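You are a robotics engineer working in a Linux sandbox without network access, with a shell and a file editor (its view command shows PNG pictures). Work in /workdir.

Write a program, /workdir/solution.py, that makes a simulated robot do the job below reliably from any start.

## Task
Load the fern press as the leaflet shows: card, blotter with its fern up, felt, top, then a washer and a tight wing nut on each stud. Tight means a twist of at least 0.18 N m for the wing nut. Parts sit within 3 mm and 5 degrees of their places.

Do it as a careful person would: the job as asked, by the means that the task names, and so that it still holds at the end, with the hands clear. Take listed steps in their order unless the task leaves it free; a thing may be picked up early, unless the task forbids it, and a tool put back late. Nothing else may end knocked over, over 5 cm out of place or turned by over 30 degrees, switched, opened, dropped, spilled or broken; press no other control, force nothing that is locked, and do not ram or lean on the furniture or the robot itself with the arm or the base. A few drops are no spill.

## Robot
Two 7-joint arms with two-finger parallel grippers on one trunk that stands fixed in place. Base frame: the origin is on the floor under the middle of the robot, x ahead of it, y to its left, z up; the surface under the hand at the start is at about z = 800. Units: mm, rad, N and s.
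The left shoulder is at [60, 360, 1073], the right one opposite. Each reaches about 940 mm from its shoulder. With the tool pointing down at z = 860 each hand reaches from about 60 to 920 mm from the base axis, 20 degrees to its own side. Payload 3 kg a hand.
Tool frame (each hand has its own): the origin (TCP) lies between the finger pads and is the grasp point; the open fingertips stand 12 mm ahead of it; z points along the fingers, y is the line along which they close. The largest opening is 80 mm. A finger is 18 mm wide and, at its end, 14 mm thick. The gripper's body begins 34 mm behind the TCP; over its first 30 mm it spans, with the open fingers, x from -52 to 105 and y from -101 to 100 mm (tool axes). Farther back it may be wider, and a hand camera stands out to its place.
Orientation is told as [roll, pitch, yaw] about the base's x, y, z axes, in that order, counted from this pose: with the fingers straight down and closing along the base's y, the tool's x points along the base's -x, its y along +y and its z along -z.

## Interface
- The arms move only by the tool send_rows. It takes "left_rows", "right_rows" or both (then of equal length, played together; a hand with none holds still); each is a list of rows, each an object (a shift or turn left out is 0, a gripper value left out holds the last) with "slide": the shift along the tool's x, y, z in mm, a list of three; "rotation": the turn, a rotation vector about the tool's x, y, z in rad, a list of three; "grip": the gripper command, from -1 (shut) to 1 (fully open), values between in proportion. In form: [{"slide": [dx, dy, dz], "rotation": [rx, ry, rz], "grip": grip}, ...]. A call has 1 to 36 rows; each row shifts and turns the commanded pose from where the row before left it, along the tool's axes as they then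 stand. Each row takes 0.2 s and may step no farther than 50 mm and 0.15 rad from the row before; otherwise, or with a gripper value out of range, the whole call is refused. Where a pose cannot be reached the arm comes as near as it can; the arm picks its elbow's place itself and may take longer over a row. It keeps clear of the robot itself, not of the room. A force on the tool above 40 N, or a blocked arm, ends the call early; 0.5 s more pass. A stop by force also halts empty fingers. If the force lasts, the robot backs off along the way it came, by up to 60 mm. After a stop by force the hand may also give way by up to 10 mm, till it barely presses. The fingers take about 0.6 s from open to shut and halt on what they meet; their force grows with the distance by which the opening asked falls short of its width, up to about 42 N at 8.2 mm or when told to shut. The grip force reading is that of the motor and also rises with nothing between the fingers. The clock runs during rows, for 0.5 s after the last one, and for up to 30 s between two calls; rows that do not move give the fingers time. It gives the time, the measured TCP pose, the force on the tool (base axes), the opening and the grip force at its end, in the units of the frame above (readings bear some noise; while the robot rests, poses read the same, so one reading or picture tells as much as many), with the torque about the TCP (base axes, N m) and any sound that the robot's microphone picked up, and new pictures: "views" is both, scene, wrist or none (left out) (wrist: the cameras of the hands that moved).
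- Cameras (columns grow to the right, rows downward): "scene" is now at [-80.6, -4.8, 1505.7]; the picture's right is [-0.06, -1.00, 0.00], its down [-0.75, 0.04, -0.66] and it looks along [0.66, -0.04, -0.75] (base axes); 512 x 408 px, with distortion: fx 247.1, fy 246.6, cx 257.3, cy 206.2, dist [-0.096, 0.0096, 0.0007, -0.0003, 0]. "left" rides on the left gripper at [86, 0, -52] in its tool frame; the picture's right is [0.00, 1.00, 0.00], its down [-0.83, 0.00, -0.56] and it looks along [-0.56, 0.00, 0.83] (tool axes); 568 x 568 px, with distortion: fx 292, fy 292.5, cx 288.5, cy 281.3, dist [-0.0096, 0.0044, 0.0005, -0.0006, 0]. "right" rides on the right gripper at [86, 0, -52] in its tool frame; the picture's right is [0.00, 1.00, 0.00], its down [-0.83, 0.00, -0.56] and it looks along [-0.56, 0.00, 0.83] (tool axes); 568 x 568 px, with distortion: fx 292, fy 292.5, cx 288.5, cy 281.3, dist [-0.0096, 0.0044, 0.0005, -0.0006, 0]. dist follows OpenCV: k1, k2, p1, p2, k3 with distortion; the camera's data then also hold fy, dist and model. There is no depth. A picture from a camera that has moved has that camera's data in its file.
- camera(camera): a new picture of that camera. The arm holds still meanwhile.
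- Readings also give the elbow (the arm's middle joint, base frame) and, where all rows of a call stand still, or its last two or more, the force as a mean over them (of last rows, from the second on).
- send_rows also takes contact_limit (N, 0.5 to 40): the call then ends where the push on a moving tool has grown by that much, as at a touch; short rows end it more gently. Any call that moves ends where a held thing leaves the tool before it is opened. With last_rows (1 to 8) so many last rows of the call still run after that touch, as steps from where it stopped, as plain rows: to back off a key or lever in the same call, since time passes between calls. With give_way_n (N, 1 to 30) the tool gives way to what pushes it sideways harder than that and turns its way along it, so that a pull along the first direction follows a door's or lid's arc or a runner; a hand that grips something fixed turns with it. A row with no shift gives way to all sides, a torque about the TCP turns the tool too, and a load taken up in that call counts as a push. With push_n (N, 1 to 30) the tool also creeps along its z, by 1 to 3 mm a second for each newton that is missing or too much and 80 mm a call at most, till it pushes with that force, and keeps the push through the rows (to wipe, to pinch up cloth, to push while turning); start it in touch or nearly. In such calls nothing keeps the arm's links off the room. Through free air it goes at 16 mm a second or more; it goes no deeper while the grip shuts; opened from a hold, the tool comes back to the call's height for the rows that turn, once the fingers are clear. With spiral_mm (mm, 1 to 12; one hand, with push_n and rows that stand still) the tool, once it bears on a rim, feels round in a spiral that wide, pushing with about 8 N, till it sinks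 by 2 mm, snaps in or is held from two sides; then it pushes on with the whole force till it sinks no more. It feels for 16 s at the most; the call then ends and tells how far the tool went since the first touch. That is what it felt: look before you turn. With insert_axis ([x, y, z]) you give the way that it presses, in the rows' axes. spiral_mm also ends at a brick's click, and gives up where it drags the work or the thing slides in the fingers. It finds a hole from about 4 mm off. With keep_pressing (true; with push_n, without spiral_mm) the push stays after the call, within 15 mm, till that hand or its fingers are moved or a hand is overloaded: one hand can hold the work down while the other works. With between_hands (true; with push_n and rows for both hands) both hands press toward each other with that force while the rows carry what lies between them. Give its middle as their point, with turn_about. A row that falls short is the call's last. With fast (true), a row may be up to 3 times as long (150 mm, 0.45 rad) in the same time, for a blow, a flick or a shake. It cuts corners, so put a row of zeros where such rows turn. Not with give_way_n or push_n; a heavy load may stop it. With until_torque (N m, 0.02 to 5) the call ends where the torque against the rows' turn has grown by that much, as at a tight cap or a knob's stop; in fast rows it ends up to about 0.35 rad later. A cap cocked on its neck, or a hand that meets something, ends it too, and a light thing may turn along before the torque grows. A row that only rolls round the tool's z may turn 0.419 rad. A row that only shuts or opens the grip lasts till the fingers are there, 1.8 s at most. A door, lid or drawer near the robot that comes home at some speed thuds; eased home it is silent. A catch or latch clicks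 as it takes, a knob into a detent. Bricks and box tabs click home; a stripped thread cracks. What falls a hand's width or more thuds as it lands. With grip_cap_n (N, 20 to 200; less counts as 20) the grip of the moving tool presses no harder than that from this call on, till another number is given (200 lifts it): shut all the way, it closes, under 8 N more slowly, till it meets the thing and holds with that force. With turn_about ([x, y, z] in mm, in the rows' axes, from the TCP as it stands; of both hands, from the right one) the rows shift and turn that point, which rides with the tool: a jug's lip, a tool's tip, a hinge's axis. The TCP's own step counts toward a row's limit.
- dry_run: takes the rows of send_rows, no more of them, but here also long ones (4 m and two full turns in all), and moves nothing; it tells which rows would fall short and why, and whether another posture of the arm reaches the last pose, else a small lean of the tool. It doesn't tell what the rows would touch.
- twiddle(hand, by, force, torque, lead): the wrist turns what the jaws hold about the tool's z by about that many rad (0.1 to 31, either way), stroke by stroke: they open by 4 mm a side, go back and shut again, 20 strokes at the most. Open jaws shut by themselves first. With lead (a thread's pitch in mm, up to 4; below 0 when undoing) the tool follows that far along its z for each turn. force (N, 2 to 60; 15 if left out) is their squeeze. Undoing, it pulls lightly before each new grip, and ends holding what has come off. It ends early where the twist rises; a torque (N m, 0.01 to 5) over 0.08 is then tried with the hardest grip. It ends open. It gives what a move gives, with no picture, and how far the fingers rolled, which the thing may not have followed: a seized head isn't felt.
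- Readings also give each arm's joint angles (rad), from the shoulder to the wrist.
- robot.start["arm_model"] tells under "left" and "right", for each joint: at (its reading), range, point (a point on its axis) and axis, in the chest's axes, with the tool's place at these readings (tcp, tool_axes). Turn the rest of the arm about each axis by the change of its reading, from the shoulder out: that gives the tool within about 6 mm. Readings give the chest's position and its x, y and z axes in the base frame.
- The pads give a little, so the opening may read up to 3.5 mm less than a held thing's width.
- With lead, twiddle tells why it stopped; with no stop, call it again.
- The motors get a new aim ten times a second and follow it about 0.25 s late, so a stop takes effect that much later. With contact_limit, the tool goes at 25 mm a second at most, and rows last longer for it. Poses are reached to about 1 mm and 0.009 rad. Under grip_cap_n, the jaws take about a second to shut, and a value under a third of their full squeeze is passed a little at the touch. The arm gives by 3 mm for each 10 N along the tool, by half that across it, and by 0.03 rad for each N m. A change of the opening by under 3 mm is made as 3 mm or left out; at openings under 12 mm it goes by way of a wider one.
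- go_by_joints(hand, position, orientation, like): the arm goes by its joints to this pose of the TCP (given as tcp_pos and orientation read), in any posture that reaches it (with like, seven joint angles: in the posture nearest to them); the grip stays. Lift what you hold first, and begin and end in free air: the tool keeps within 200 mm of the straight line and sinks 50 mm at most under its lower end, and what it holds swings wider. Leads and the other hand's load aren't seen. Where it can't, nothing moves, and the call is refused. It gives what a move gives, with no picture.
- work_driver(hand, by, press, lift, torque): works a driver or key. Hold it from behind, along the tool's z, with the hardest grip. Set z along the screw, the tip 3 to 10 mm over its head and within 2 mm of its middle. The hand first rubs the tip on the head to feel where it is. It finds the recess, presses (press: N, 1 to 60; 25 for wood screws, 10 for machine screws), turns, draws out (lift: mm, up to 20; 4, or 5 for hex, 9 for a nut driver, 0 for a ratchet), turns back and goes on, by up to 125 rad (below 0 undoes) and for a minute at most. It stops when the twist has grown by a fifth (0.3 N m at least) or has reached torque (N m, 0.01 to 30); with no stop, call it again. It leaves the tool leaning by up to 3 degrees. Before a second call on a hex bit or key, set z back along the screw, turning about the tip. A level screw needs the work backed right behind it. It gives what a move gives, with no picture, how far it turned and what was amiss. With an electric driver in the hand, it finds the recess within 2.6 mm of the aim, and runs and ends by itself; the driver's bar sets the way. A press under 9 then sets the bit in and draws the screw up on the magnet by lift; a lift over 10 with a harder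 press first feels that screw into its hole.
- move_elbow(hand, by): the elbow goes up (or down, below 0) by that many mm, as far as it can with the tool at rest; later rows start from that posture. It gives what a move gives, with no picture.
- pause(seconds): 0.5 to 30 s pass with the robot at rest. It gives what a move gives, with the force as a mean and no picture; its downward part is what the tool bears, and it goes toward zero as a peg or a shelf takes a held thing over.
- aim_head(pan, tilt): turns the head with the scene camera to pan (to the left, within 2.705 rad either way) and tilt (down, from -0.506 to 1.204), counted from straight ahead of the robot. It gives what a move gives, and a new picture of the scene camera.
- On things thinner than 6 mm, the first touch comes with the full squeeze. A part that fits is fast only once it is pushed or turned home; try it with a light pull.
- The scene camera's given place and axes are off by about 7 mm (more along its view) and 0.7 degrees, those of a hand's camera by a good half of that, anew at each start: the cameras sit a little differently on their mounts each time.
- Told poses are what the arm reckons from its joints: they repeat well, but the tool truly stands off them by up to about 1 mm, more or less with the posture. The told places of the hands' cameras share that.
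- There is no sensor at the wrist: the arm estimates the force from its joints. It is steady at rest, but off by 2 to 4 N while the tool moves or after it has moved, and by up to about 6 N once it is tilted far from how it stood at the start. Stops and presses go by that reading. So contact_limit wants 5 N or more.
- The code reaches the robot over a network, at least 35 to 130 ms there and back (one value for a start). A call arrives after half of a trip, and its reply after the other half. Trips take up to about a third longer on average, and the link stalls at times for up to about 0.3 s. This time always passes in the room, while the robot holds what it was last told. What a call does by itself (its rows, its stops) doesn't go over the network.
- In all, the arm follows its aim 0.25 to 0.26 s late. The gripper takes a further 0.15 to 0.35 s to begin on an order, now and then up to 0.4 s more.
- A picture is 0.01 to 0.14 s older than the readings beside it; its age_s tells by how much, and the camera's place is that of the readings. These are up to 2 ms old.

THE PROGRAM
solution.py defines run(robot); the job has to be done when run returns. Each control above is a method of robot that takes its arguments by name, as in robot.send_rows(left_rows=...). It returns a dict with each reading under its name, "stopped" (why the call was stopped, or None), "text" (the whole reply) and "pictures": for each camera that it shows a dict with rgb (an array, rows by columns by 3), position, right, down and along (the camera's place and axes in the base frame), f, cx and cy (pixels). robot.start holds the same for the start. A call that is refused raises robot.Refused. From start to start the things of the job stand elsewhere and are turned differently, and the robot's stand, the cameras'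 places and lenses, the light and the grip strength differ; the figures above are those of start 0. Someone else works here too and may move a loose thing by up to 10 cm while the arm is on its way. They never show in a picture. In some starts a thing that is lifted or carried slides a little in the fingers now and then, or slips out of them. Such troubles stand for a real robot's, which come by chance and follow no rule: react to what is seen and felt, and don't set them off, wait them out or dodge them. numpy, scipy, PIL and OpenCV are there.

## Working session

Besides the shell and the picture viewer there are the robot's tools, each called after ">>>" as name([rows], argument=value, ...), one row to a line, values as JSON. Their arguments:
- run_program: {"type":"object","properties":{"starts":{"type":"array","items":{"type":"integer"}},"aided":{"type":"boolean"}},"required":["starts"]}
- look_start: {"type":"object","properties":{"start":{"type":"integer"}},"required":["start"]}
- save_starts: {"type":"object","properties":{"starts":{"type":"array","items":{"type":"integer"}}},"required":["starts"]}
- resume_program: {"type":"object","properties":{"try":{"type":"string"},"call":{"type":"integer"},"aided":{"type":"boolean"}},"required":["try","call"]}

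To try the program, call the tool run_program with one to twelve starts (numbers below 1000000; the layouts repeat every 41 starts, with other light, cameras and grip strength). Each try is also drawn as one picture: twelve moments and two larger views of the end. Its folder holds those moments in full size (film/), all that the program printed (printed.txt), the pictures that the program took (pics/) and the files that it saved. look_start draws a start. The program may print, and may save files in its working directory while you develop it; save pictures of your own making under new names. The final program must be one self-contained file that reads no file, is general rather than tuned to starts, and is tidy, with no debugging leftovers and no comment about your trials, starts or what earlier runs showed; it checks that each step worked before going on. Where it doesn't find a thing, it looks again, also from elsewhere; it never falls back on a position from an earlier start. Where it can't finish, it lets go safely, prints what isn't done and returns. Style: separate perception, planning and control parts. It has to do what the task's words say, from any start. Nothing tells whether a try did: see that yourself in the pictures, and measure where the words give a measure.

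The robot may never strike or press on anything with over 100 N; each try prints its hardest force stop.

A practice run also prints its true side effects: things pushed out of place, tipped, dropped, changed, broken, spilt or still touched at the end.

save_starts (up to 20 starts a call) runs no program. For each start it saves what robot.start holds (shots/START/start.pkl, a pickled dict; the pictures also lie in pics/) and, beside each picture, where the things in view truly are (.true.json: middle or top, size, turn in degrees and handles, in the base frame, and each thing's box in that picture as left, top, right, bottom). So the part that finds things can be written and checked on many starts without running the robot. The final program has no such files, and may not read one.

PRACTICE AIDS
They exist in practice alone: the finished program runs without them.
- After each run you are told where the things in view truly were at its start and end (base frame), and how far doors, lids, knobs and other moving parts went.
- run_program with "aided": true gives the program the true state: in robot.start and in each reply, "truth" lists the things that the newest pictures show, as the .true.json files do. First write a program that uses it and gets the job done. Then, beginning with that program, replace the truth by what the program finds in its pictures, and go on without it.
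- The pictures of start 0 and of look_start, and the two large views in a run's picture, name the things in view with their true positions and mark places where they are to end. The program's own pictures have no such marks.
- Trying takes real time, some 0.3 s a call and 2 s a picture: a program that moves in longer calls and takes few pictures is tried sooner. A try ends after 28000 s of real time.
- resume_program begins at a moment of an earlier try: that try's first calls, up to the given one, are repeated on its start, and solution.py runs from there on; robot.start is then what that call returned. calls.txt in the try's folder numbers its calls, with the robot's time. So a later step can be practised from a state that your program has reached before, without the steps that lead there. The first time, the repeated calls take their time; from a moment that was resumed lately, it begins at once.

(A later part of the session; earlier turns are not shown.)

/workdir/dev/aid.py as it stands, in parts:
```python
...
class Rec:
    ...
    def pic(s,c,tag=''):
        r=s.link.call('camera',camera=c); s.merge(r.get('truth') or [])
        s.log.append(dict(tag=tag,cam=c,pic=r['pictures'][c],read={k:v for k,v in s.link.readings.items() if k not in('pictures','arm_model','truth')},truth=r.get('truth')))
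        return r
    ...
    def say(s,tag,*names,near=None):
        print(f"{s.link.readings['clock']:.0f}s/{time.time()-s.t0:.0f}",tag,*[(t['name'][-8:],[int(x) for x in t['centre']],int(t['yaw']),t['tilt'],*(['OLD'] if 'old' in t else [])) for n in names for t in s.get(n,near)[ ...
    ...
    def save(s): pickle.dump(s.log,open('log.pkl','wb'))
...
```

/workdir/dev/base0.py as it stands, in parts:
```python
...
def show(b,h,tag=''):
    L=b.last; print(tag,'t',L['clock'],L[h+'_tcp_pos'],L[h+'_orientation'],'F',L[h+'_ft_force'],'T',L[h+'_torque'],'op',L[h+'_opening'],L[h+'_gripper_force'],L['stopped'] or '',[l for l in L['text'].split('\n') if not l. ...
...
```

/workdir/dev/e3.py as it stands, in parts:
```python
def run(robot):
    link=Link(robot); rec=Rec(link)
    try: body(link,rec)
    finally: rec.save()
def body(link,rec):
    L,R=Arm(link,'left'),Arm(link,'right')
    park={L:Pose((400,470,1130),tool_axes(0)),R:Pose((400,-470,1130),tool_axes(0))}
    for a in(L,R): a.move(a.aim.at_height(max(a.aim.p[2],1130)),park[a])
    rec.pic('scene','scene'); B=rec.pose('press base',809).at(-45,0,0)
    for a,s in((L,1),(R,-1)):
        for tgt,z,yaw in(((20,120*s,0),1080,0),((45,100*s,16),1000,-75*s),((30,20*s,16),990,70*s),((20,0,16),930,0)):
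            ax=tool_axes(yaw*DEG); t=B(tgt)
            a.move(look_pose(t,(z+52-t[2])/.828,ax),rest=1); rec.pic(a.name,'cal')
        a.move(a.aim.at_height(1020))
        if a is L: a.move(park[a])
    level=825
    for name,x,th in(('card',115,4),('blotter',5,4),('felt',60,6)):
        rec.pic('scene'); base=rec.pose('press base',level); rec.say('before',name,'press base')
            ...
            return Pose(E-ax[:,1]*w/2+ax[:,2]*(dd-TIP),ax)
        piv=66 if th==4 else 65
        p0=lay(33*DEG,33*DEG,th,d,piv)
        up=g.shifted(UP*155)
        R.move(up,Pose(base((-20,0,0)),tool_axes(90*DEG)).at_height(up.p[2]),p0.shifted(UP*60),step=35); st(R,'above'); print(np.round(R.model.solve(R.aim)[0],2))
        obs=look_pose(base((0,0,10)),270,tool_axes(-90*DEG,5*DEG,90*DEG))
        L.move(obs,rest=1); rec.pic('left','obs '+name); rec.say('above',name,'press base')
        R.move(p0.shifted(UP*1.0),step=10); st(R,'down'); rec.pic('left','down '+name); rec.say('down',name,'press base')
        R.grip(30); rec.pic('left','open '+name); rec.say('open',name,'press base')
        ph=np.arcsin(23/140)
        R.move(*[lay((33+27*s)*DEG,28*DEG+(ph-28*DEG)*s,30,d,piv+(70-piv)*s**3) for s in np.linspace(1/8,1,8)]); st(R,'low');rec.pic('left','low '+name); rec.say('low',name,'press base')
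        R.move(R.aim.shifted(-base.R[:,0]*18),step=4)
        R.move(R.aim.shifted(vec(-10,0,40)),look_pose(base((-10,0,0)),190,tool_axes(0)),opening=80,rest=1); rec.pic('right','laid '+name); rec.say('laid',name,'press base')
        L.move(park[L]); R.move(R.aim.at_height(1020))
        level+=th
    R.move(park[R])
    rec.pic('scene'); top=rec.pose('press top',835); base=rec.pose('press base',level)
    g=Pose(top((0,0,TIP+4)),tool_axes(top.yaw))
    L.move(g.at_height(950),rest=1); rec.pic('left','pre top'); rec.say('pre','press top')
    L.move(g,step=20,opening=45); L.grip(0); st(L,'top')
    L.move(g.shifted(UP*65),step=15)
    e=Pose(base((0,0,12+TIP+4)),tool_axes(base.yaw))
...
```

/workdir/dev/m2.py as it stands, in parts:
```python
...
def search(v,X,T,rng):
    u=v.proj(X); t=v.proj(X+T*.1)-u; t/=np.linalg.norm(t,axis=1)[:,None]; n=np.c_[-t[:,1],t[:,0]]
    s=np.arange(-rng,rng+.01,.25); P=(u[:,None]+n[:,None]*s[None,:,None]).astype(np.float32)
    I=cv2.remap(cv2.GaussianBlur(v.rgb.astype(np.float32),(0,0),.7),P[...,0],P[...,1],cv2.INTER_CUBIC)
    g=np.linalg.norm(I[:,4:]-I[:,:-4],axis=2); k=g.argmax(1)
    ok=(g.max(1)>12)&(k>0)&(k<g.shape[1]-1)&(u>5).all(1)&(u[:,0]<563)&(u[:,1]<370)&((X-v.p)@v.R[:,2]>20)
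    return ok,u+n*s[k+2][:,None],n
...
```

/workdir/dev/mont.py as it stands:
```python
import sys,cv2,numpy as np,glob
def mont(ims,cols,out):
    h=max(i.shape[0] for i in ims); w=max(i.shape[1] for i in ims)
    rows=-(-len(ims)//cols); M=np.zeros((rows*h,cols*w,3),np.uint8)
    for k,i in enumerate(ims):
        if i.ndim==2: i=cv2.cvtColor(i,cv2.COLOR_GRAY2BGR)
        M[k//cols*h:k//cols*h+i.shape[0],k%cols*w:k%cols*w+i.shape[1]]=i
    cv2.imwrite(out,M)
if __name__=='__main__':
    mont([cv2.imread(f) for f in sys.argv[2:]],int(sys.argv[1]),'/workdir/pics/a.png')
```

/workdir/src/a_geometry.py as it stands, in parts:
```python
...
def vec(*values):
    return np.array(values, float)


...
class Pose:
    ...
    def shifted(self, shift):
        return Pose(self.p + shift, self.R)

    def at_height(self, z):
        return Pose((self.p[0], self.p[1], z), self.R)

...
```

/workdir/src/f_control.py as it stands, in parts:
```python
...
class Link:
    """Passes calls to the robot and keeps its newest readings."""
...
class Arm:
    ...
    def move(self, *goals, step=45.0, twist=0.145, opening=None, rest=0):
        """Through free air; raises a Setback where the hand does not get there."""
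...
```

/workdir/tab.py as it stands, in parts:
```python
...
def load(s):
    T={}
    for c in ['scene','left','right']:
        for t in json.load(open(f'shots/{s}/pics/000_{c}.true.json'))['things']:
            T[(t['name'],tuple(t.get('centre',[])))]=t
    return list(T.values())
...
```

```bash
cd /workdir; cat > dev/show.py <<'E'
import sys,pickle,cv2; sys.path.insert(0,'/workdir/dev')
from mont import mont
# show.py run cols scale tag...
L=pickle.load(open(f'/workdir/runs/{sys.argv[1]}/log.pkl','rb')); f=float(sys.argv[3]); ims=[]
for i,e in enumerate(L):
    if any(t==str(i) or (not t.isdigit() and e['tag'].startswith(t)) for t in sys.argv[4:]):
        im=cv2.resize(e['pic']['rgb'][...,::-1],None,fx=f,fy=f,interpolation=cv2.INTER_AREA).copy()
        cv2.putText(im,f"{i} {e['tag']}",(3,14),0,.5,(0,0,255),1); ims.append(im)
mont(ims,int(sys.argv[2]),'/workdir/pics/a.png')
E
python3 dev/show.py 008_start4 4 .7 cal pre held obs low
```

```text
(no output)
```

View /workdir/pics/a.png

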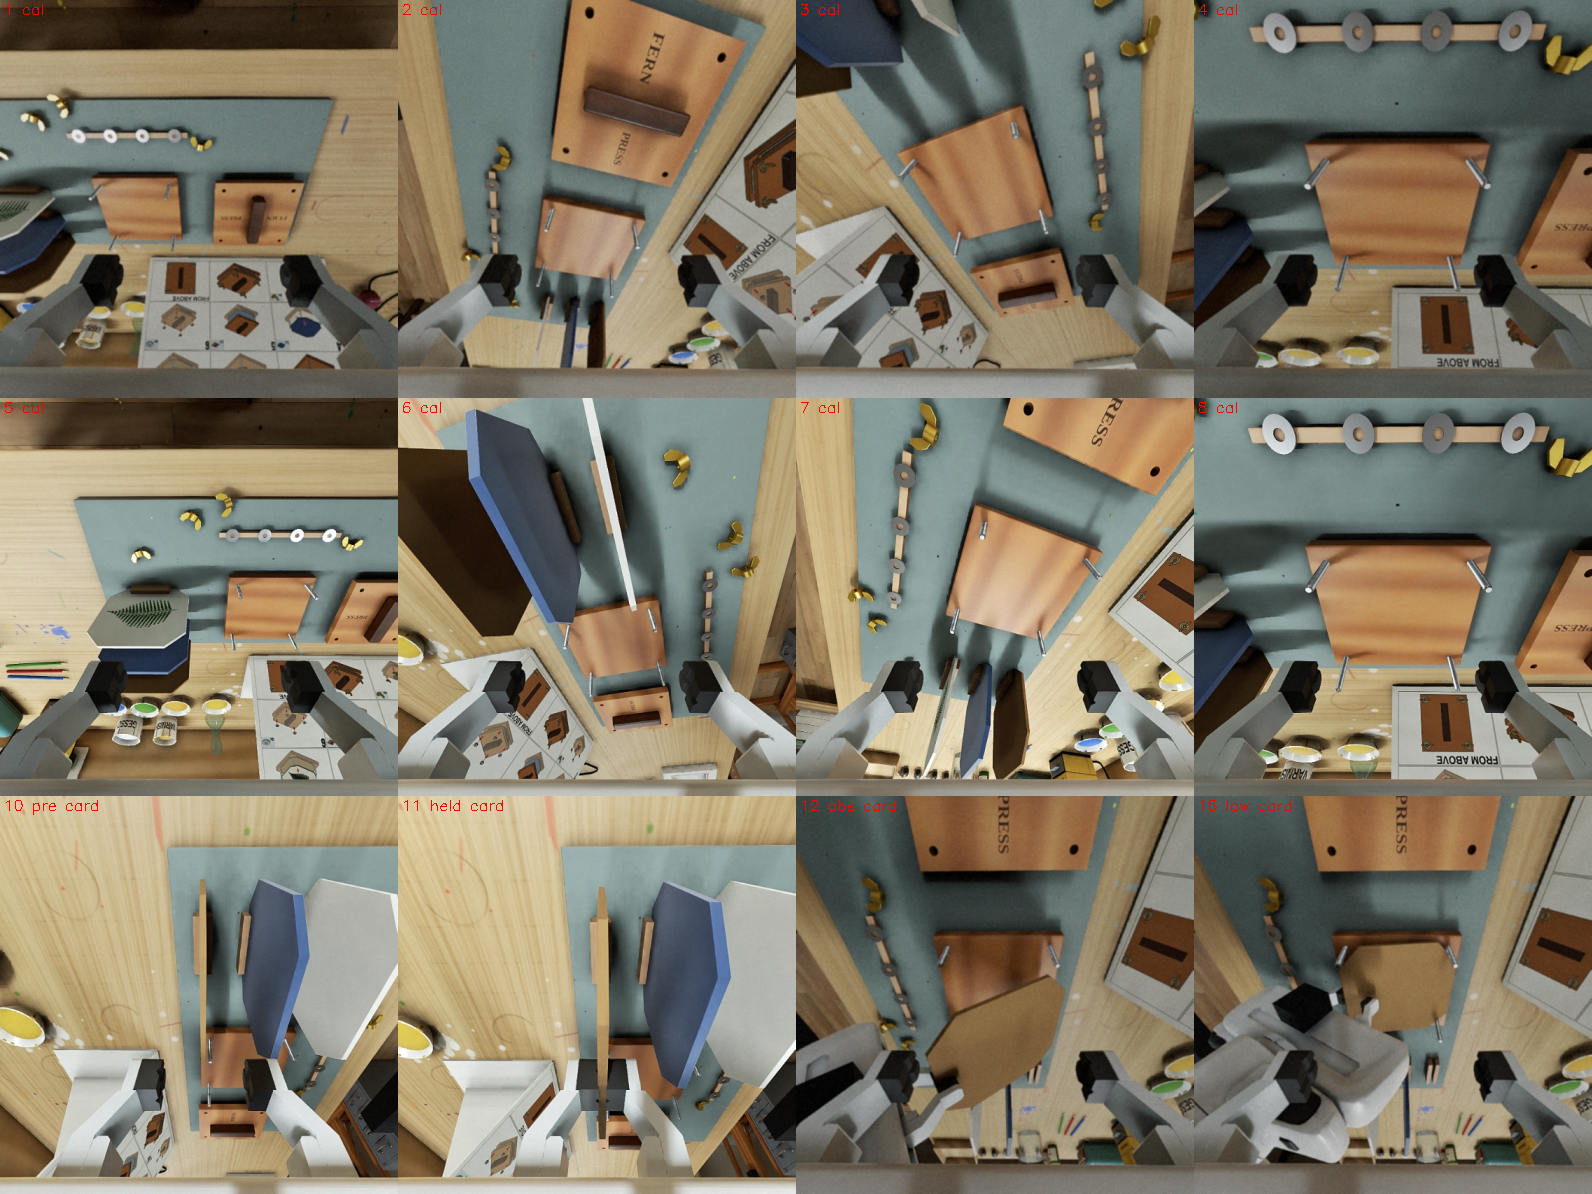

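```bash
cd /workdir; python3 - <<'E'
s=open('dev/e3.py').read()
s=s[s.index('def body'):]
s=s.replace("        R.move(R.aim.shifted(vec(-10,0,40))","        L.move(park[L]); R.move(R.aim.shifted(vec(-10,0,40))").replace("L.move(park[L]); R.move(R.aim.at_height(1020))","R.move(R.aim.at_height(1020))")
s=s.replace("piv+(70-piv)*s**3","piv+(67.5-piv)*s**3").replace("rec.pic('left','open '+name); rec.say('open',name,'press base')","")
open('dev/e3.py','w').write(s)
open('dev/aid.py','a').write('''
def run(robot):
    import sys,traceback
    np.set_printoptions(suppress=True,linewidth=200)
    sys.stdout=open('out.txt','w',buffering=1)
    link=Link(robot); rec=Rec(link)
    call=link.call
    def logged(c,**k):
        r=call(c,**k); x=[l for l in r['text'].split('\\n') if not l.startswith(('left_','right_','clock','chest','head','taken','left joints','right joints'))]
        if x: print('   !!',c,x)
        return r
    link.call=logged
    try: body(link,rec)
    except Exception: traceback.print_exc(limit=-2,file=sys.stdout)
    finally: rec.save()
''')
E
cat src/a_geometry.py src/d_kin.py src/f_control.py dev/aid.py dev/e3.py > solution.py
```

```text
(no output)
```

>>> run_program(starts=[0,3,4,7,9,14,16,19,25,32,37,39], aided=true)

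```text
start 0: the program ran to its end; ended at 74 s after 50 calls; force stops 0; side effects: none; picture: runs/009_start0/film.png
truly, at the start (base frame, mm): brown backing card middle [645.0, -215.0, 879.0], turned -90.0 degrees; fern blotter middle [535.0, -215.0, 879.0], turned -90.0 degrees; blue felt pad middle [590.0, -215.0, 879.0], turned -90.0 degrees; press top middle [580.0, 215.0, 839.0], turned -90.0 degrees; washer middle [430.0, 75.0, 818.0], turned -90.0 degrees; washer middle [430.0, 25.0, 818.0], turned -90.0 degrees; washer middle [430.0, -25.0, 818.0], turned -90.0 degrees; washer middle [430.0, -75.0, 818.0], turned -90.0 degrees; wing nut middle [371.0, 114.0, 807.0], turned 5.0 degrees; wing nut middle [498.0, -213.0, 816.0], turned -114.0 degrees; fern press leaflet middle [840.0, 204.0, 933.0], turned -89.0 degrees; press base middle [575.0, 0.0, 838.0], turned -90.0 degrees; fern press board middle [530.0, 0.0, 814.0], turned -90.0 degrees
truly, at the end (base frame, mm): brown backing card middle [577.0, 0.0, 828.0], turned -90.0 degrees; fern blotter middle [530.0, -215.0, 879.0], turned -90.0 degrees; blue felt pad middle [590.0, -215.0, 879.0], turned -90.0 degrees; press top middle [580.0, 215.0, 839.0], turned -90.0 degrees; washer middle [430.0, 75.0, 818.0], turned -90.0 degrees; washer middle [430.0, 25.0, 818.0], turned -90.0 degrees; wing nut middle [371.0, 114.0, 807.0], turned 5.0 degrees; wing nut middle [430.0, 170.0, 818.0], turned -100.0 degrees; wing nut middle [679.0, -241.0, 816.0], turned 56.0 degrees; wing nut middle [498.0, -213.0, 816.0], turned -114.0 degrees; press base middle [575.0, 0.0, 838.0], turned -90.0 degrees; fern press board middle [530.0, 0.0, 814.0], turned -90.0 degrees; blunt pencil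 middle [764.0, -540.0, 803.0], turned 95.0 degrees; paint dish middle [950.0, -200.0, 811.0], turned 90.0 degrees; rinsing jar middle [670.0, -620.0, 850.0], turned 90.0 degrees

start 3: the program ran to its end; ended at 5 s after 3 calls; force stops 0; side effects: none; picture: runs/009_start3/film.png
truly, at the start (base frame, mm): brown backing card middle [545.0, -215.0, 879.0], turned -90.0 degrees; fern blotter middle [435.0, -215.0, 879.0], turned -90.0 degrees; blue felt pad middle [490.0, -215.0, 879.0], turned -90.0 degrees; press top middle [480.0, 215.0, 839.0], turned -90.0 degrees; washer middle [330.0, 75.0, 818.0], turned -90.0 degrees; washer middle [330.0, 25.0, 818.0], turned -90.0 degrees; washer middle [330.0, -25.0, 818.0], turned -90.0 degrees; washer middle [330.0, -75.0, 818.0], turned -90.0 degrees; wing nut middle [330.0, 260.0, 818.0], turned -120.0 degrees; wing nut middle [273.0, 137.0, 810.0], turned -19.0 degrees; wing nut middle [294.0, -163.0, 816.0], turned -56.0 degrees; wing nut middle [369.0, -216.0, 816.0], turned 166.0 degrees; fern press leaflet middle [711.0, 202.0, 933.0], turned -89.0 degrees; paint dish middle [850.0, -200.0, 811.0], turned 90.0 degrees; dish of linseed oil middle [840.0, -80.0, 811.0], turned 90.0 degrees; paint dish middle [860.0, -295.0, 811.0], turned 90.0 degrees
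truly, at the end (base frame, mm): brown backing card middle [545.0, -215.0, 879.0], turned -90.0 degrees; fern blotter middle [435.0, -215.0, 879.0], turned -90.0 degrees; blue felt pad middle [490.0, -215.0, 879.0], turned -90.0 degrees; press top middle [480.0, 215.0, 839.0], turned -90.0 degrees; washer middle [330.0, 75.0, 818.0], turned -90.0 degrees; washer middle [330.0, 25.0, 818.0], turned -90.0 degrees; washer middle [330.0, -25.0, 818.0], turned -90.0 degrees; washer middle [330.0, -75.0, 818.0], turned -90.0 degrees; wing nut middle [330.0, 260.0, 818.0], turned -120.0 degrees; wing nut middle [273.0, 137.0, 810.0], turned -19.0 degrees; wing nut middle [294.0, -163.0, 816.0], turned -56.0 degrees; wing nut middle [369.0, -216.0, 816.0], turned 166.0 degrees; rinsing jar middle [570.0, -620.0, 850.0], turned 90.0 degrees; blunt pencil middle [664.0, -540.0, 803.0], turned 95.0 degrees; staple gun lever middle [575.0, 828.0, 937.0], turned to -0.0 degrees (shut 0.0, open 22.0); blunt pencil middle [692.0, -550.0, 803.0], turned 91.0 degrees
truly, parts that move: staple gun lever turns from 0 (shut) to 22 (open) degrees: -0 at the start, -0 to -0 on the way, -0 at the end

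start 4: the program ran to its end; ended at 153 s after 95 calls; force stops 0; side effects: fern top is still touched; picture: runs/009_start4/film.png
truly, at the start (base frame, mm): brown backing card middle [745.0, -215.0, 879.0], turned -90.0 degrees; fern blotter middle [635.0, -215.0, 879.0], turned -90.0 degrees; blue felt pad middle [690.0, -215.0, 879.0], turned -90.0 degrees; press top middle [680.0, 215.0, 839.0], turned -90.0 degrees; washer middle [530.0, 75.0, 818.0], turned -90.0 degrees; washer middle [530.0, 25.0, 818.0], turned -90.0 degrees; washer middle [530.0, -25.0, 818.0], turned -90.0 degrees; washer middle [530.0, -75.0, 818.0], turned -90.0 degrees; wing nut middle [543.0, 116.0, 816.0], turned -101.0 degrees; wing nut middle [486.0, -89.0, 816.0], turned 22.0 degrees; wing nut middle [507.0, -137.0, 816.0], turned 57.0 degrees; wing nut middle [564.0, -224.0, 816.0], turned 106.0 degrees; fern press board middle [630.0, 0.0, 814.0], turned -90.0 degrees; press base middle [675.0, 0.0, 838.0], turned -90.0 degrees; fern press leaflet middle [925.0, 201.0, 933.0], turned -90.0 degrees
truly, at the end (base frame, mm): brown backing card middle [678.0, 0.0, 828.0], turned -90.0 degrees; fern blotter middle [678.0, 0.0, 832.0], turned 90.0 degrees; blue felt pad middle [676.0, 0.0, 837.0], turned -90.0 degrees; press top middle [675.0, 0.0, 892.0], turned -90.0 degrees; washer middle [530.0, 75.0, 818.0], turned -90.0 degrees; washer middle [530.0, 25.0, 818.0], turned -90.0 degrees; washer middle [530.0, -25.0, 818.0], turned -90.0 degrees; washer middle [530.0, -75.0, 818.0], turned -90.0 degrees; wing nut middle [543.0, 116.0, 816.0], turned -101.0 degrees; wing nut middle [486.0, -89.0, 816.0], turned 22.0 degrees; wing nut middle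 [507.0, -137.0, 816.0], turned 57.0 degrees; wing nut middle [564.0, -224.0, 816.0], turned 106.0 degrees; press base middle [675.0, 0.0, 838.0], turned -90.0 degrees; fern press board middle [630.0, 0.0, 814.0], turned -90.0 degrees; fern press leaflet middle [925.0, 201.0, 933.0], turned -90.0 degrees; dish of linseed oil middle [1040.0, -80.0, 811.0], turned 90.0 degrees

start 7: the program ran to its end; ended at 151 s after 100 calls; force stops 1, the hardest at 43 N; side effects: none; picture: runs/009_start7/film.png
truly, at the start (base frame, mm): brown backing card middle [645.0, -265.0, 879.0], turned -90.0 degrees; fern blotter middle [535.0, -265.0, 879.0], turned -90.0 degrees; blue felt pad middle [590.0, -265.0, 879.0], turned -90.0 degrees; press top middle [580.0, 165.0, 839.0], turned -90.0 degrees; washer middle [430.0, 25.0, 818.0], turned -90.0 degrees; washer middle [430.0, -25.0, 818.0], turned -90.0 degrees; washer middle [430.0, -75.0, 818.0], turned -90.0 degrees; washer middle [430.0, -125.0, 818.0], turned -90.0 degrees; wing nut middle [468.0, 80.0, 816.0], turned -82.0 degrees; wing nut middle [456.0, -188.0, 816.0], turned -46.0 degrees; press base middle [575.0, -50.0, 838.0], turned -90.0 degrees; fern press board middle [530.0, -50.0, 814.0], turned -90.0 degrees; fern press leaflet middle [862.0, 147.0, 933.0], turned -91.0 degrees
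truly, at the end (base frame, mm): brown backing card middle [579.0, -51.0, 828.0], turned -90.0 degrees; fern blotter middle [579.0, -51.0, 832.0], turned 90.0 degrees; blue felt pad middle [578.0, -51.0, 837.0], turned -90.0 degrees; press top middle [581.0, -42.0, 883.0], turned -88.0 degrees; washer middle [430.0, 25.0, 818.0], turned -90.0 degrees; washer middle [430.0, -25.0, 818.0], turned -90.0 degrees; washer middle [430.0, -75.0, 818.0], turned -90.0 degrees; washer middle [430.0, -125.0, 818.0], turned -90.0 degrees; wing nut middle [430.0, 210.0, 818.0], turned -120.0 degrees; wing nut middle [468.0, 80.0, 816.0], turned -82.0 degrees; press base middle [577.0, -51.0, 838.0], turned -90.0 degrees; fern press board middle [530.0, -50.0, 814.0], turned -90.0 degrees; fern press leaflet middle [862.0, 147.0, 933.0], turned -91.0 degrees; dish of linseed oil middle [940.0, -130.0, 811.0], turned 90.0 degrees; paint dish middle [950.0, -250.0, 811.0], turned 90.0 degrees

start 9: the program ran to its end; ended at 159 s after 100 calls; force stops 1, the hardest at 42 N; side effects: none; picture: runs/009_start9/film.png
truly, at the start (base frame, mm): brown backing card middle [695.0, -315.0, 879.0], turned -90.0 degrees; fern blotter middle [585.0, -315.0, 879.0], turned -90.0 degrees; blue felt pad middle [640.0, -315.0, 879.0], turned -90.0 degrees; press top middle [630.0, 115.0, 839.0], turned -90.0 degrees; washer middle [480.0, -25.0, 818.0], turned -90.0 degrees; washer middle [480.0, -75.0, 818.0], turned -90.0 degrees; washer middle [480.0, -125.0, 818.0], turned -90.0 degrees; washer middle [480.0, -175.0, 818.0], turned -90.0 degrees; wing nut middle [442.0, 29.0, 816.0], turned 60.0 degrees; wing nut middle [569.0, 5.0, 816.0], turned -32.0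 degrees; wing nut middle [436.0, -322.0, 816.0], turned 99.0 degrees; fern press board middle [580.0, -100.0, 814.0], turned -90.0 degrees; press base middle [625.0, -100.0, 838.0], turned -90.0 degrees; fern press leaflet middle [899.0, 100.0, 933.0], turned -94.0 degrees
truly, at the end (base frame, mm): brown backing card middle [627.0, -100.0, 828.0], turned -90.0 degrees; fern blotter middle [627.0, -100.0, 832.0], turned 90.0 degrees; blue felt pad middle [626.0, -100.0, 837.0], turned -90.0 degrees; press top middle [630.0, -92.0, 883.0], turned -88.0 degrees; washer middle [480.0, -25.0, 818.0], turned -90.0 degrees; washer middle [480.0, -75.0, 818.0], turned -90.0 degrees; washer middle [480.0, -125.0, 818.0], turned -90.0 degrees; washer middle [480.0, -175.0, 818.0], turned -90.0 degrees; wing nut middle [442.0, 29.0, 816.0], turned 60.0 degrees; wing nut middle [569.0, 5.0, 816.0], turned -32.0 degrees; wing nut middle [747.0, -343.0, 807.0], turned -61.0 degrees; wing nut middle [436.0, -322.0, 816.0], turned 99.0 degrees; press base middle [625.0, -100.0, 838.0], turned -90.0 degrees; fern press board middle [580.0, -100.0, 814.0], turned -90.0 degrees; fern press leaflet middle [899.0, 100.0, 933.0], turned -94.0 degrees; dish of linseed oil middle [990.0, -180.0, 811.0], turned 90.0 degrees

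start 14: the program ran to its end; ended at 150 s after 95 calls; force stops 0; side effects: fern top is still touched; picture: runs/009_start14/film.png
truly, at the start (base frame, mm): brown backing card middle [645.0, -165.0, 879.0], turned -90.0 degrees; fern blotter middle [535.0, -165.0, 879.0], turned -90.0 degrees; blue felt pad middle [590.0, -165.0, 879.0], turned -90.0 degrees; press top middle [580.0, 265.0, 839.0], turned -90.0 degrees; washer middle [430.0, 125.0, 818.0], turned -90.0 degrees; washer middle [430.0, 75.0, 818.0], turned -90.0 degrees; washer middle [430.0, 25.0, 818.0], turned -90.0 degrees; washer middle [430.0, -25.0, 818.0], turned -90.0 degrees; wing nut middle [440.0, 163.0, 816.0], turned 149.0 degrees; wing nut middle [368.0, -24.0, 806.0], turned -113.0 degrees; wing nut middle [478.0, -118.0, 816.0], turned -60.0 degrees; wing nut middle [381.0, -136.0, 816.0], turned 172.0 degrees; fern press leaflet middle [826.0, 255.0, 933.0], turned -89.0 degrees; press base middle [575.0, 50.0, 838.0], turned -90.0 degrees; fern press board middle [530.0, 50.0, 814.0], turned -90.0 degrees; rinsing jar middle [670.0, -570.0, 850.0], turned 90.0 degrees
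truly, at the end (base frame, mm): brown backing card middle [579.0, 50.0, 828.0], turned -90.0 degrees; fern blotter middle [614.0, 50.0, 869.0], turned 90.0 degrees; blue felt pad middle [590.0, 49.0, 873.0], turned -90.0 degrees; press top middle [578.0, 51.0, 892.0], turned -90.0 degrees; washer middle [430.0, 125.0, 818.0], turned -90.0 degrees; washer middle [430.0, 75.0, 818.0], turned -90.0 degrees; washer middle [430.0, 25.0, 818.0], turned -90.0 degrees; washer middle [430.0, -25.0, 818.0], turned -90.0 degrees; wing nut middle [440.0, 163.0, 816.0], turned 149.0 degrees; wing nut middle [368.0, -24.0, 806.0], turned -113.0 degrees; wing nut middle [478.0, -118.0, 816.0], turned -60.0 degrees; wing nut middle [381.0, -136.0, 816.0], turned 172.0 degrees; press base middle [577.0, 50.0, 838.0], turned -90.0 degrees; fern press board middle [530.0, 50.0, 814.0], turned -90.0 degrees; fern press leaflet middle [826.0, 255.0, 933.0], turned -89.0 degrees; dish of linseed oil middle [940.0, -30.0, 811.0], turned 90.0 degrees

start 16: the program ran to its end; ended at 150 s after 95 calls; force stops 0; side effects: fern top is still touched; picture: runs/009_start16/film.png
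truly, at the start (base frame, mm): brown backing card middle [645.0, -165.0, 879.0], turned -90.0 degrees; fern blotter middle [535.0, -165.0, 879.0], turned -90.0 degrees; blue felt pad middle [590.0, -165.0, 879.0], turned -90.0 degrees; press top middle [580.0, 265.0, 839.0], turned -90.0 degrees; washer middle [430.0, 125.0, 818.0], turned -90.0 degrees; washer middle [430.0, 75.0, 818.0], turned -90.0 degrees; washer middle [430.0, 25.0, 818.0], turned -90.0 degrees; wing nut middle [386.0, 41.0, 816.0], turned -87.0 degrees; wing nut middle [583.0, 154.0, 816.0], turned -140.0 degrees; wing nut middle [372.0, -272.0, 807.0], turned 48.0 degrees; wing nut middle [492.0, -110.0, 816.0], turned 107.0 degrees; press base middle [575.0, 50.0, 838.0], turned -90.0 degrees; fern press board middle [530.0, 50.0, 814.0], turned -90.0 degrees; fern press leaflet middle [841.0, 245.0, 933.0], turned -92.0 degrees; blunt pencil middle [764.0, -490.0, 803.0], turned 95.0 degrees; rinsing jar middle [670.0, -570.0, 850.0], turned 90.0 degrees
truly, at the end (base frame, mm): brown backing card middle [578.0, 50.0, 828.0], turned -90.0 degrees; fern blotter middle [578.0, 50.0, 832.0], turned 90.0 degrees; blue felt pad middle [578.0, 50.0, 837.0], turned -90.0 degrees; press top middle [576.0, 51.0, 891.0], turned -90.0 degrees; washer middle [430.0, 125.0, 818.0], turned -90.0 degrees; washer middle [430.0, 75.0, 818.0], turned -90.0 degrees; washer middle [430.0, 25.0, 818.0], turned -90.0 degrees; washer middle [430.0, -25.0, 818.0], turned -90.0 degrees; wing nut middle [386.0, 41.0, 816.0], turned -87.0 degrees; wing nut middle [372.0, -272.0, 807.0], turned 48.0 degrees; wing nut middle [492.0, -110.0, 816.0], turned 107.0 degrees; press base middle [576.0, 50.0, 838.0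], turned -90.0 degrees; fern press board middle [530.0, 50.0, 814.0], turned -90.0 degrees; fern press leaflet middle [841.0, 245.0, 933.0], turned -92.0 degrees; dish of linseed oil middle [940.0, -30.0, 811.0], turned 90.0 degrees

start 19: the program ran to its end; ended at 156 s after 95 calls; force stops 0; side effects: fern top is still touched; picture: runs/009_start19/film.png
truly, at the start (base frame, mm): brown backing card middle [695.0, -265.0, 879.0], turned -90.0 degrees; fern blotter middle [585.0, -265.0, 879.0], turned -90.0 degrees; blue felt pad middle [640.0, -265.0, 879.0], turned -90.0 degrees; press top middle [630.0, 165.0, 839.0], turned -90.0 degrees; washer middle [480.0, 25.0, 818.0], turned -90.0 degrees; washer middle [480.0, -25.0, 818.0], turned -90.0 degrees; washer middle [480.0, -75.0, 818.0], turned -90.0 degrees; washer middle [480.0, -125.0, 818.0], turned -90.0 degrees; wing nut middle [480.0, 210.0, 818.0], turned -120.0 degrees; wing nut middle [480.0, 120.0, 818.0], turned -100.0 degrees; wing nut middle [663.0, -180.0, 816.0], turned -95.0 degrees; wing nut middle [524.0, -248.0, 816.0], turned 174.0 degrees; press base middle [625.0, -50.0, 838.0], turned -90.0 degrees; fern press board middle [580.0, -50.0, 814.0], turned -90.0 degrees; fern press leaflet middle [917.0, 144.0, 933.0], turned -87.0 degrees
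truly, at the end (base frame, mm): brown backing card middle [627.0, -50.0, 828.0], turned -90.0 degrees; fern blotter middle [627.0, -50.0, 832.0], turned 90.0 degrees; blue felt pad middle [627.0, -50.0, 837.0], turned -90.0 degrees; press top middle [625.0, -49.0, 891.0], turned -90.0 degrees; washer middle [480.0, 25.0, 818.0], turned -90.0 degrees; washer middle [480.0, -25.0, 818.0], turned -90.0 degrees; washer middle [480.0, -75.0, 818.0], turned -90.0 degrees; washer middle [480.0, -125.0, 818.0], turned -90.0 degrees; wing nut middle [480.0, 210.0, 818.0], turned -120.0 degrees; wing nut middle [480.0, 120.0, 818.0], turned -100.0 degrees; wing nut middle [663.0, -180.0, 816.0], turned -95.0 degrees; press base middle [625.0, -50.0, 838.0], turned -90.0 degrees; fern press board middle [580.0, -50.0, 814.0], turned -90.0 degrees; fern press leaflet middle [917.0, 144.0, 933.0], turned -87.0 degrees; dish of linseed oil middle [990.0, -130.0, 811.0], turned 90.0 degrees; paint dish middle [1000.0, -250.0, 811.0], turned 90.0 degrees

start 25: the program ran to its end; ended at 160 s after 95 calls; force stops 0; side effects: fern top is still touched; picture: runs/009_start25/film.png
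truly, at the start (base frame, mm): brown backing card middle [745.0, -215.0, 879.0], turned -90.0 degrees; fern blotter middle [635.0, -215.0, 879.0], turned -90.0 degrees; blue felt pad middle [690.0, -215.0, 879.0], turned -90.0 degrees; press top middle [680.0, 215.0, 839.0], turned -90.0 degrees; washer middle [530.0, 75.0, 818.0], turned -90.0 degrees; washer middle [530.0, 25.0, 818.0], turned -90.0 degrees; washer middle [530.0, -25.0, 818.0], turned -90.0 degrees; washer middle [530.0, -75.0, 818.0], turned -90.0 degrees; wing nut middle [578.0, 121.0, 816.0], turned 75.0 degrees; wing nut middle [473.0, 1.0, 810.0], turned -10.0 degrees; wing nut middle [567.0, -146.0, 816.0], turned 84.0 degrees; wing nut middle [499.0, -217.0, 816.0], turned -18.0 degrees; press base middle [675.0, 0.0, 838.0], turned -90.0 degrees; fern press board middle [630.0, 0.0, 814.0], turned -90.0 degrees; fern press leaflet middle [891.0, 201.0, 933.0], turned -90.0 degrees
truly, at the end (base frame, mm): brown backing card middle [680.0, 1.0, 828.0], turned -90.0 degrees; fern blotter middle [680.0, 1.0, 832.0], turned 90.0 degrees; blue felt pad middle [678.0, 0.0, 837.0], turned -90.0 degrees; press top middle [677.0, 1.0, 891.0], turned -90.0 degrees; washer middle [530.0, 75.0, 818.0], turned -90.0 degrees; washer middle [530.0, 25.0, 818.0], turned -90.0 degrees; washer middle [530.0, -25.0, 818.0], turned -90.0 degrees; washer middle [530.0, -75.0, 818.0], turned -90.0 degrees; wing nut middle [578.0, 121.0, 816.0], turned 75.0 degrees; wing nut middle [473.0, 1.0, 810.0], turned -10.0 degrees; wing nut middle [567.0, -146.0, 816.0], turned 84.0 degrees; wing nut middle [499.0, -217.0, 816.0], turned -18.0 degrees; press base middle [677.0, 1.0, 838.0], turned -90.0 degrees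; fern press board middle [630.0, 0.0, 814.0], turned -90.0 degrees; fern press leaflet middle [891.0, 201.0, 933.0], turned -90.0 degrees; dish of linseed oil middle [1040.0, -80.0, 811.0], turned 90.0 degrees

start 32: the program ran to its end; ended at 153 s after 100 calls; force stops 1, the hardest at 52 N; side effects: none; picture: runs/009_start32/film.png
truly, at the start (base frame, mm): brown backing card middle [545.0, -265.0, 879.0], turned -90.0 degrees; fern blotter middle [435.0, -265.0, 879.0], turned -90.0 degrees; blue felt pad middle [490.0, -265.0, 879.0], turned -90.0 degrees; press top middle [480.0, 165.0, 839.0], turned -90.0 degrees; wing nut middle [330.0, 210.0, 818.0], turned -120.0 degrees; wing nut middle [279.0, -52.0, 816.0], turned -79.0 degrees; wing nut middle [304.0, -248.0, 816.0], turned -151.0 degrees; wing nut middle [279.0, -378.0, 807.0], turned 81.0 degrees; fern press leaflet middle [729.0, 154.0, 933.0], turned -93.0 degrees; press base middle [475.0, -50.0, 838.0], turned -90.0 degrees; paint dish middle [860.0, -345.0, 811.0], turned 90.0 degrees; paint dish middle [850.0, -250.0, 811.0], turned 90.0 degrees; fern press board middle [430.0, -50.0, 814.0], turned -90.0 degrees; paint dish middle [850.0, -440.0, 811.0], turned 90.0 degrees; blunt pencil middle [664.0, -590.0, 803.0], turned 95.0 degrees; sharpener button middle [848.0, -590.0, 919.0], slid to -0.0 (shut 0.0, open 4.0)
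truly, at the end (base frame, mm): brown backing card middle [477.0, -50.0, 828.0], turned -90.0 degrees; fern blotter middle [507.0, -40.0, 860.0], turned 91.0 degrees; blue felt pad middle [484.0, -42.0, 857.0], turned -89.0 degrees; press top middle [471.0, -42.0, 890.0], turned -90.0 degrees; washer middle [330.0, 25.0, 818.0], turned -90.0 degrees; washer middle [330.0, -25.0, 818.0], turned -90.0 degrees; washer middle [330.0, -75.0, 818.0], turned -90.0 degrees; washer middle [330.0, -125.0, 818.0], turned -90.0 degrees; wing nut middle [330.0, 210.0, 818.0], turned -120.0 degrees; wing nut middle [279.0, -52.0, 816.0], turned -79.0 degrees; wing nut middle [304.0, -248.0, 816.0], turned -151.0 degrees; wing nut middle [279.0, -378.0, 807.0], turned 81.0 degrees; press base middle [475.0, -50.0, 838.0], turned -90.0 degrees; fern press board middle [430.0, -50.0, 814.0], turned -90.0 degrees; fern press leaflet middle [729.0, 154.0, 933.0], turned -93.0 degrees; dish of linseed oil middle [840.0, -130.0, 811.0], turned 90.0 degrees
truly, parts that move: sharpener button slides from 0 (shut) to 4 (open) mm: -0 at the start, -0 to -0 on the way, -0 at the end; staple gun lever turns from 0 (shut) to 22 (open) degrees: -0 at the start, -0 to -0 on the way, -0 at the end

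start 37: the program ran to its end; ended at 156 s after 100 calls; force stops 1, the hardest at 40 N; side effects: none; picture: runs/009_start37/film.png
truly, at the start (base frame, mm): brown backing card middle [545.0, -365.0, 879.0], turned -90.0 degrees; fern blotter middle [435.0, -365.0, 879.0], turned -90.0 degrees; blue felt pad middle [490.0, -365.0, 879.0], turned -90.0 degrees; press top middle [480.0, 65.0, 839.0], turned -90.0 degrees; washer middle [330.0, -125.0, 818.0], turned -90.0 degrees; washer middle [330.0, -175.0, 818.0], turned -90.0 degrees; washer middle [330.0, -225.0, 818.0], turned -90.0 degrees; wing nut middle [318.0, -27.0, 816.0], turned 116.0 degrees; wing nut middle [272.0, -202.0, 807.0], turned 100.0 degrees; wing nut middle [301.0, -298.0, 816.0], turned -60.0 degrees; wing nut middle [400.0, -336.0, 816.0], turned -122.0 degrees; fern press leaflet middle [730.0, 40.0, 933.0], turned -90.0 degrees; press base middle [475.0, -150.0, 838.0], turned -90.0 degrees; fern press board middle [430.0, -150.0, 814.0], turned -90.0 degrees
truly, at the end (base frame, mm): brown backing card middle [477.0, -150.0, 828.0], turned -90.0 degrees; fern blotter middle [508.0, -147.0, 860.0], turned 91.0 degrees; blue felt pad middle [483.0, -143.0, 856.0], turned -89.0 degrees; press top middle [474.0, -141.0, 891.0], turned -90.0 degrees; washer middle [330.0, -75.0, 818.0], turned -90.0 degrees; washer middle [330.0, -125.0, 818.0], turned -90.0 degrees; washer middle [330.0, -175.0, 818.0], turned -90.0 degrees; washer middle [330.0, -225.0, 818.0], turned -90.0 degrees; wing nut middle [318.0, -27.0, 816.0], turned 116.0 degrees; wing nut middle [272.0, -202.0, 807.0], turned 100.0 degrees; wing nut middle [301.0, -298.0, 816.0],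 turned -60.0 degrees; wing nut middle [400.0, -336.0, 816.0], turned -122.0 degrees; press base middle [475.0, -150.0, 838.0], turned -90.0 degrees; fern press board middle [430.0, -150.0, 814.0], turned -90.0 degrees; fern press leaflet middle [730.0, 40.0, 933.0], turned -90.0 degrees; dish of linseed oil middle [840.0, -230.0, 811.0], turned 90.0 degrees
truly, parts that move: staple gun lever turns from 0 (shut) to 22 (open) degrees: -0 at the start, -0 to -0 on the way, -0 at the end

start 39: the program ran to its end; ended at 155 s after 95 calls; force stops 1, the hardest at 55 N; side effects: fern top is still touched; picture: runs/009_start39/film.png
truly, at the start (base frame, mm): brown backing card middle [745.0, -315.0, 879.0], turned -90.0 degrees; fern blotter middle [635.0, -315.0, 879.0], turned -90.0 degrees; blue felt pad middle [690.0, -315.0, 879.0], turned -90.0 degrees; press top middle [680.0, 115.0, 839.0], turned -90.0 degrees; washer middle [530.0, -25.0, 818.0], turned -90.0 degrees; washer middle [530.0, -75.0, 818.0], turned -90.0 degrees; washer middle [530.0, -125.0, 818.0], turned -90.0 degrees; washer middle [530.0, -175.0, 818.0], turned -90.0 degrees; wing nut middle [672.0, 1.0, 816.0], turned -172.0 degrees; wing nut middle [624.0, -3.0, 816.0], turned -172.0 degrees; wing nut middle [493.0, -265.0, 816.0], turned 159.0 degrees; wing nut middle [572.0, -264.0, 816.0], turned -158.0 degrees; fern press board middle [630.0, -100.0, 814.0], turned -90.0 degrees; press base middle [675.0, -100.0, 838.0], turned -90.0 degrees; fern press leaflet middle [940.0, 92.0, 933.0], turned -89.0 degrees
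truly, at the end (base frame, mm): brown backing card middle [677.0, -100.0, 828.0], turned -90.0 degrees; fern blotter middle [677.0, -100.0, 832.0], turned 90.0 degrees; blue felt pad middle [675.0, -100.0, 837.0], turned -90.0 degrees; press top middle [675.0, -100.0, 891.0], turned -90.0 degrees; washer middle [530.0, -25.0, 818.0], turned -90.0 degrees; washer middle [530.0, -75.0, 818.0], turned -90.0 degrees; washer middle [530.0, -125.0, 818.0], turned -90.0 degrees; washer middle [530.0, -175.0, 818.0], turned -90.0 degrees; wing nut middle [572.0, -264.0, 816.0], turned -158.0 degrees; press base middle [675.0, -100.0, 838.0], turned -90.0 degrees; fern press board middle [630.0, -100.0, 814.0], turned -90.0 degrees; fern press leaflet middle [940.0, 92.0, 933.0], turned -89.0 degrees; dish of linseed oil middle [1040.0, -180.0, 811.0], turned 90.0 degrees
```

```bash
cd /workdir
for s in 0 4 7 39; do echo == $s; grep -A40 -m1 '!!' runs/009_start$s/out.txt | grep -v '^ *[~^]\|File\|Traceback\|raise\|move(' | cut -c1-420; done; for s in 14 32; do echo == $s; grep -A7 "before (' blotter" runs/009_start$s/out.txt | cut -c1-170; done; grep -h "!!" runs/009_start14/out.txt | cut -c1-300
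```

```text
== 0
   !! send_rows ['stopped in row 4 (right hand): the held thing left the tool; the commanded pose is now the measured one']
<run_path>.Setback: stopped in row 4 (right hand): the held thing left the tool; the commanded pose is now the measured one
== 4
   !! send_rows ['right hand out of reach, approached as far as the arm can: row 11 (row 11: the arm would meet the other arm; short by 34.0 mm and 0.087 rad)']
<run_path>.Setback: the pose is out of reach
== 7
   !! send_rows ["stopped in row 5 (left hand): the force on the tool changed by as much as was asked (hand on the other arm); the commanded pose now lies on the row's line, as far along as the tool got"]
True
   top down left [580.9 -41.  897. ] miss [0. 0. 0.] F [ 0.6  0.7 -2.7] T [-0.11  0.   -0.12] op 21.8 q [ 0.24  0.58  0.46  1.78 -0.3   0.84  0.87]
149s/173 down ('ress top', [581, -41, 885], -88, 1) ('ess base', [577, -51, 838], -90, 0)
   !! send_rows ['stops so far: 1, the hardest at 43 N', 'stopped in row 2 (right hand): the force on the tool passed its limit at 43 N (the readings are from after the stop) (hand on the other arm); the commanded pose is now the measured one']
<run_path>.Setback: stopped in row 2 (right hand): the force on the tool passed its limit at 43 N (the readings are from after the stop) (hand on the other arm); the commanded pose is now the measured one
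== 39
   !! send_rows ['stops so far: 1, the hardest at 55 N', 'stopped in row 11 (right hand): the force on the tool passed its limit at 55 N (the readings are from after the stop) (hand on the other arm); the commanded pose is now the measured one']
<run_path>.Setback: stopped in row 11 (right hand): the force on the tool passed its limit at 55 N (the readings are from after the stop) (hand on the other arm); the commanded pose is now the measured one
== 14
67s/68 before (' blotter', [535, -165, 879], -90, 90) ('ess base', [577, 50, 838], -90, 0)
   gripped right [ 535.2 -165.3  946.1] miss [ 0.2 -0.3  0.1] F [-1.   1.6 -0.1] T [-0.1  -0.19 -0.06] op 3.4 q [ 0.17  0.08  0.22  2.33 -0.03  0.74  1.98]
75s/75 lifted (' blotter', [534, -165, 909], -90, 90)
   above right [529.4  50.1 965.4] miss [0.2 0.1 0.1] F [-0.4  4.2 -2.4] T [-0.48 -0.34 -0.2 ] op 2.8 q [ 0.6   0.25  0.22  2.18 -1.72  0.7   0.67]
[ 0.87  0.25 -0.06  2.18 -1.69  0.65  0.68]
86s/90 above (' blotter', [596, 50, 920], 90, 34) ('ess base', [577, 50, 838], -90, 0)
   down right [530.   50.6 906.2] miss [ 0.6  0.5 -0.1] F [ 0.7  5.2 -2.2] T [-0.72 -0.4  -0.41] op 2.8 q [ 0.61  0.38  0.22  2.15 -1.84  0.74  0.81]
88s/93 down (' blotter', [605, 50, 880], 90, 17) ('ess base', [577, 50, 838], -90, 0)
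== 32
68s/70 before (' blotter', [435, -265, 879], -90, 90) ('ess base', [475, -50, 838], -90, 0)
   gripped right [ 435.  -264.8  946.2] miss [-0.   0.2  0.1] F [-1.1 -1.1  0.3] T [ 0.13 -0.23  0.16] op 3.4 q [-2.29  0.34  2.5   2.73 -0.31  0.71  2.05]
75s/78 lifted (' blotter', [435, -265, 909], -90, 90)
   above right [427.  -50.  965.3] miss [-0.2  0.   0. ] F [-0.2 -2.  -0.4] T [ 0.08 -0.13  0.39] op 3.0 q [-1.58  0.15  2.42  2.63 -1.82  0.77  0.79]
[ 0.47 -0.11  0.36  2.62 -1.78  0.65  0.83]
86s/96 above (' blotter', [486, -49, 926], 90, 33) ('ess base', [475, -50, 838], -90, 0)
   down right [427.3 -49.6 907.9] miss [0.1 0.3 1.3] F [-1.  -1.6  5.1] T [-0.05 -0.59  0.38] op 5.0 q [-1.53 -0.08  2.38  2.59 -1.93  0.7   1.06]
88s/99 down (' blotter', [495, -49, 884], 90, 18) ('ess base', [475, -50, 838], -90, 0)
   !! send_rows ['right hand out of reach, approached as far as the arm can: row 11 (row 11: the arm would meet the other arm; short by 19.0 mm and 0.052 rad)']
```

```bash
cd /workdir; tail -14 runs/009_start0/out.txt | cut -c1-150 | head -6; tail -3 runs/009_start0/calls.txt; for s in 0 4 7 9 14 16 19 25 32 37 39; do python3 - $s <<'E'
import sys,re
o=[]
for l in open(f'runs/009_start{sys.argv[1]}/out.txt'):
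    if re.search(r's/\d+ (above|over) ',l):
        m=re.findall(r"\[(-?\d+), (-?\d+), (-?\d+)\], (-?\d+), (\d+)",l); a,b=[list(map(int,x)) for x in m]
        o.append((a[0]-b[0],a[1]-b[1],a[2],a[3],a[4]))
print(sys.argv[1],*o)
E
done; python3 dev/show.py 009_start7 4 .7 laid 'pre top' 'held top' 'obs top' 'on top' 'obs felt'
```

```text
53s/55 down ('ing card', [584, 0, 866], -90, 147) ('ess base', [575, 0, 838], -90, 0)
   low right [518.8   0.2 852.5] miss [-0.1  0.2 -0.3] F [-0.6  0.6  2. ] T [-0.01  0.03 -0.02] op 30.1 q [ 0.39  0.41  0.26  2.2  -1.37  0.4   0.3 ]
57s/61 low ('ing card', [578, 0, 836], -90, 173) ('ess base', [575, 0, 838], -90, 0)
65s/68 laid ('ing card', [577, 0, 828], -90, 180) ('ess base', [575, 0, 838], -90, 0)
66s/70 before (' blotter', [535, -215, 879], -90, 90) ('ess base', [575, 0, 838], -90, 0)
   gripped right [ 535.2 -214.7  945.4] miss [ 0.2  0.2 -0.5] F [-0.7  1.   0.7] T [-0.09 -0.03 -0.03] op 3.3 q [ 0.09  0.04  0.21  2.38 -0.01  0.72  
48 71.3 s send_rows
49 72.5 s send_rows
50 74.1 s send_rows
0 (8, 0, 924, -90, 147)
4 (7, 1, 925, -90, 147) (7, -1, 928, 90, 33) (8, 0, 932, -90, 147) (0, -1, 892, -90, 0)
7 (9, 0, 924, -90, 147) (8, 0, 928, 90, 33) (9, 0, 933, -90, 147) (0, 0, 891, -90, 0)
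9 (8, 0, 924, -90, 147) (8, 0, 929, 90, 33) (8, 0, 933, -89, 147) (1, 0, 891, -90, 0)
14 (11, 0, 922, -90, 147) (19, 0, 920, 90, 34) (13, 0, 929, -90, 147) (0, 0, 892, -90, 1)
16 (9, 0, 924, -90, 147) (8, 1, 928, 90, 33) (8, 0, 934, -90, 147) (0, 1, 891, -90, 0)
19 (8, 0, 924, -90, 147) (10, 0, 928, 90, 33) (10, 0, 934, -90, 147) (0, 1, 891, -90, 0)
25 (12, 0, 922, -90, 147) (8, 1, 929, 90, 33) (8, 0, 932, -90, 147) (0, -1, 891, -90, 0)
32 (8, 0, 925, -90, 147) (11, 1, 926, 90, 33) (8, -1, 934, -90, 147) (-1, -2, 893, -90, 1)
37 (9, 1, 925, -90, 147) (16, -1, 925, 90, 33) (9, 0, 933, -90, 147) (0, -1, 892, -90, 1)
39 (8, 0, 924, -90, 147) (8, -1, 928, 90, 33) (8, 0, 933, -90, 147) (0, -1, 892, -90, 1)
```

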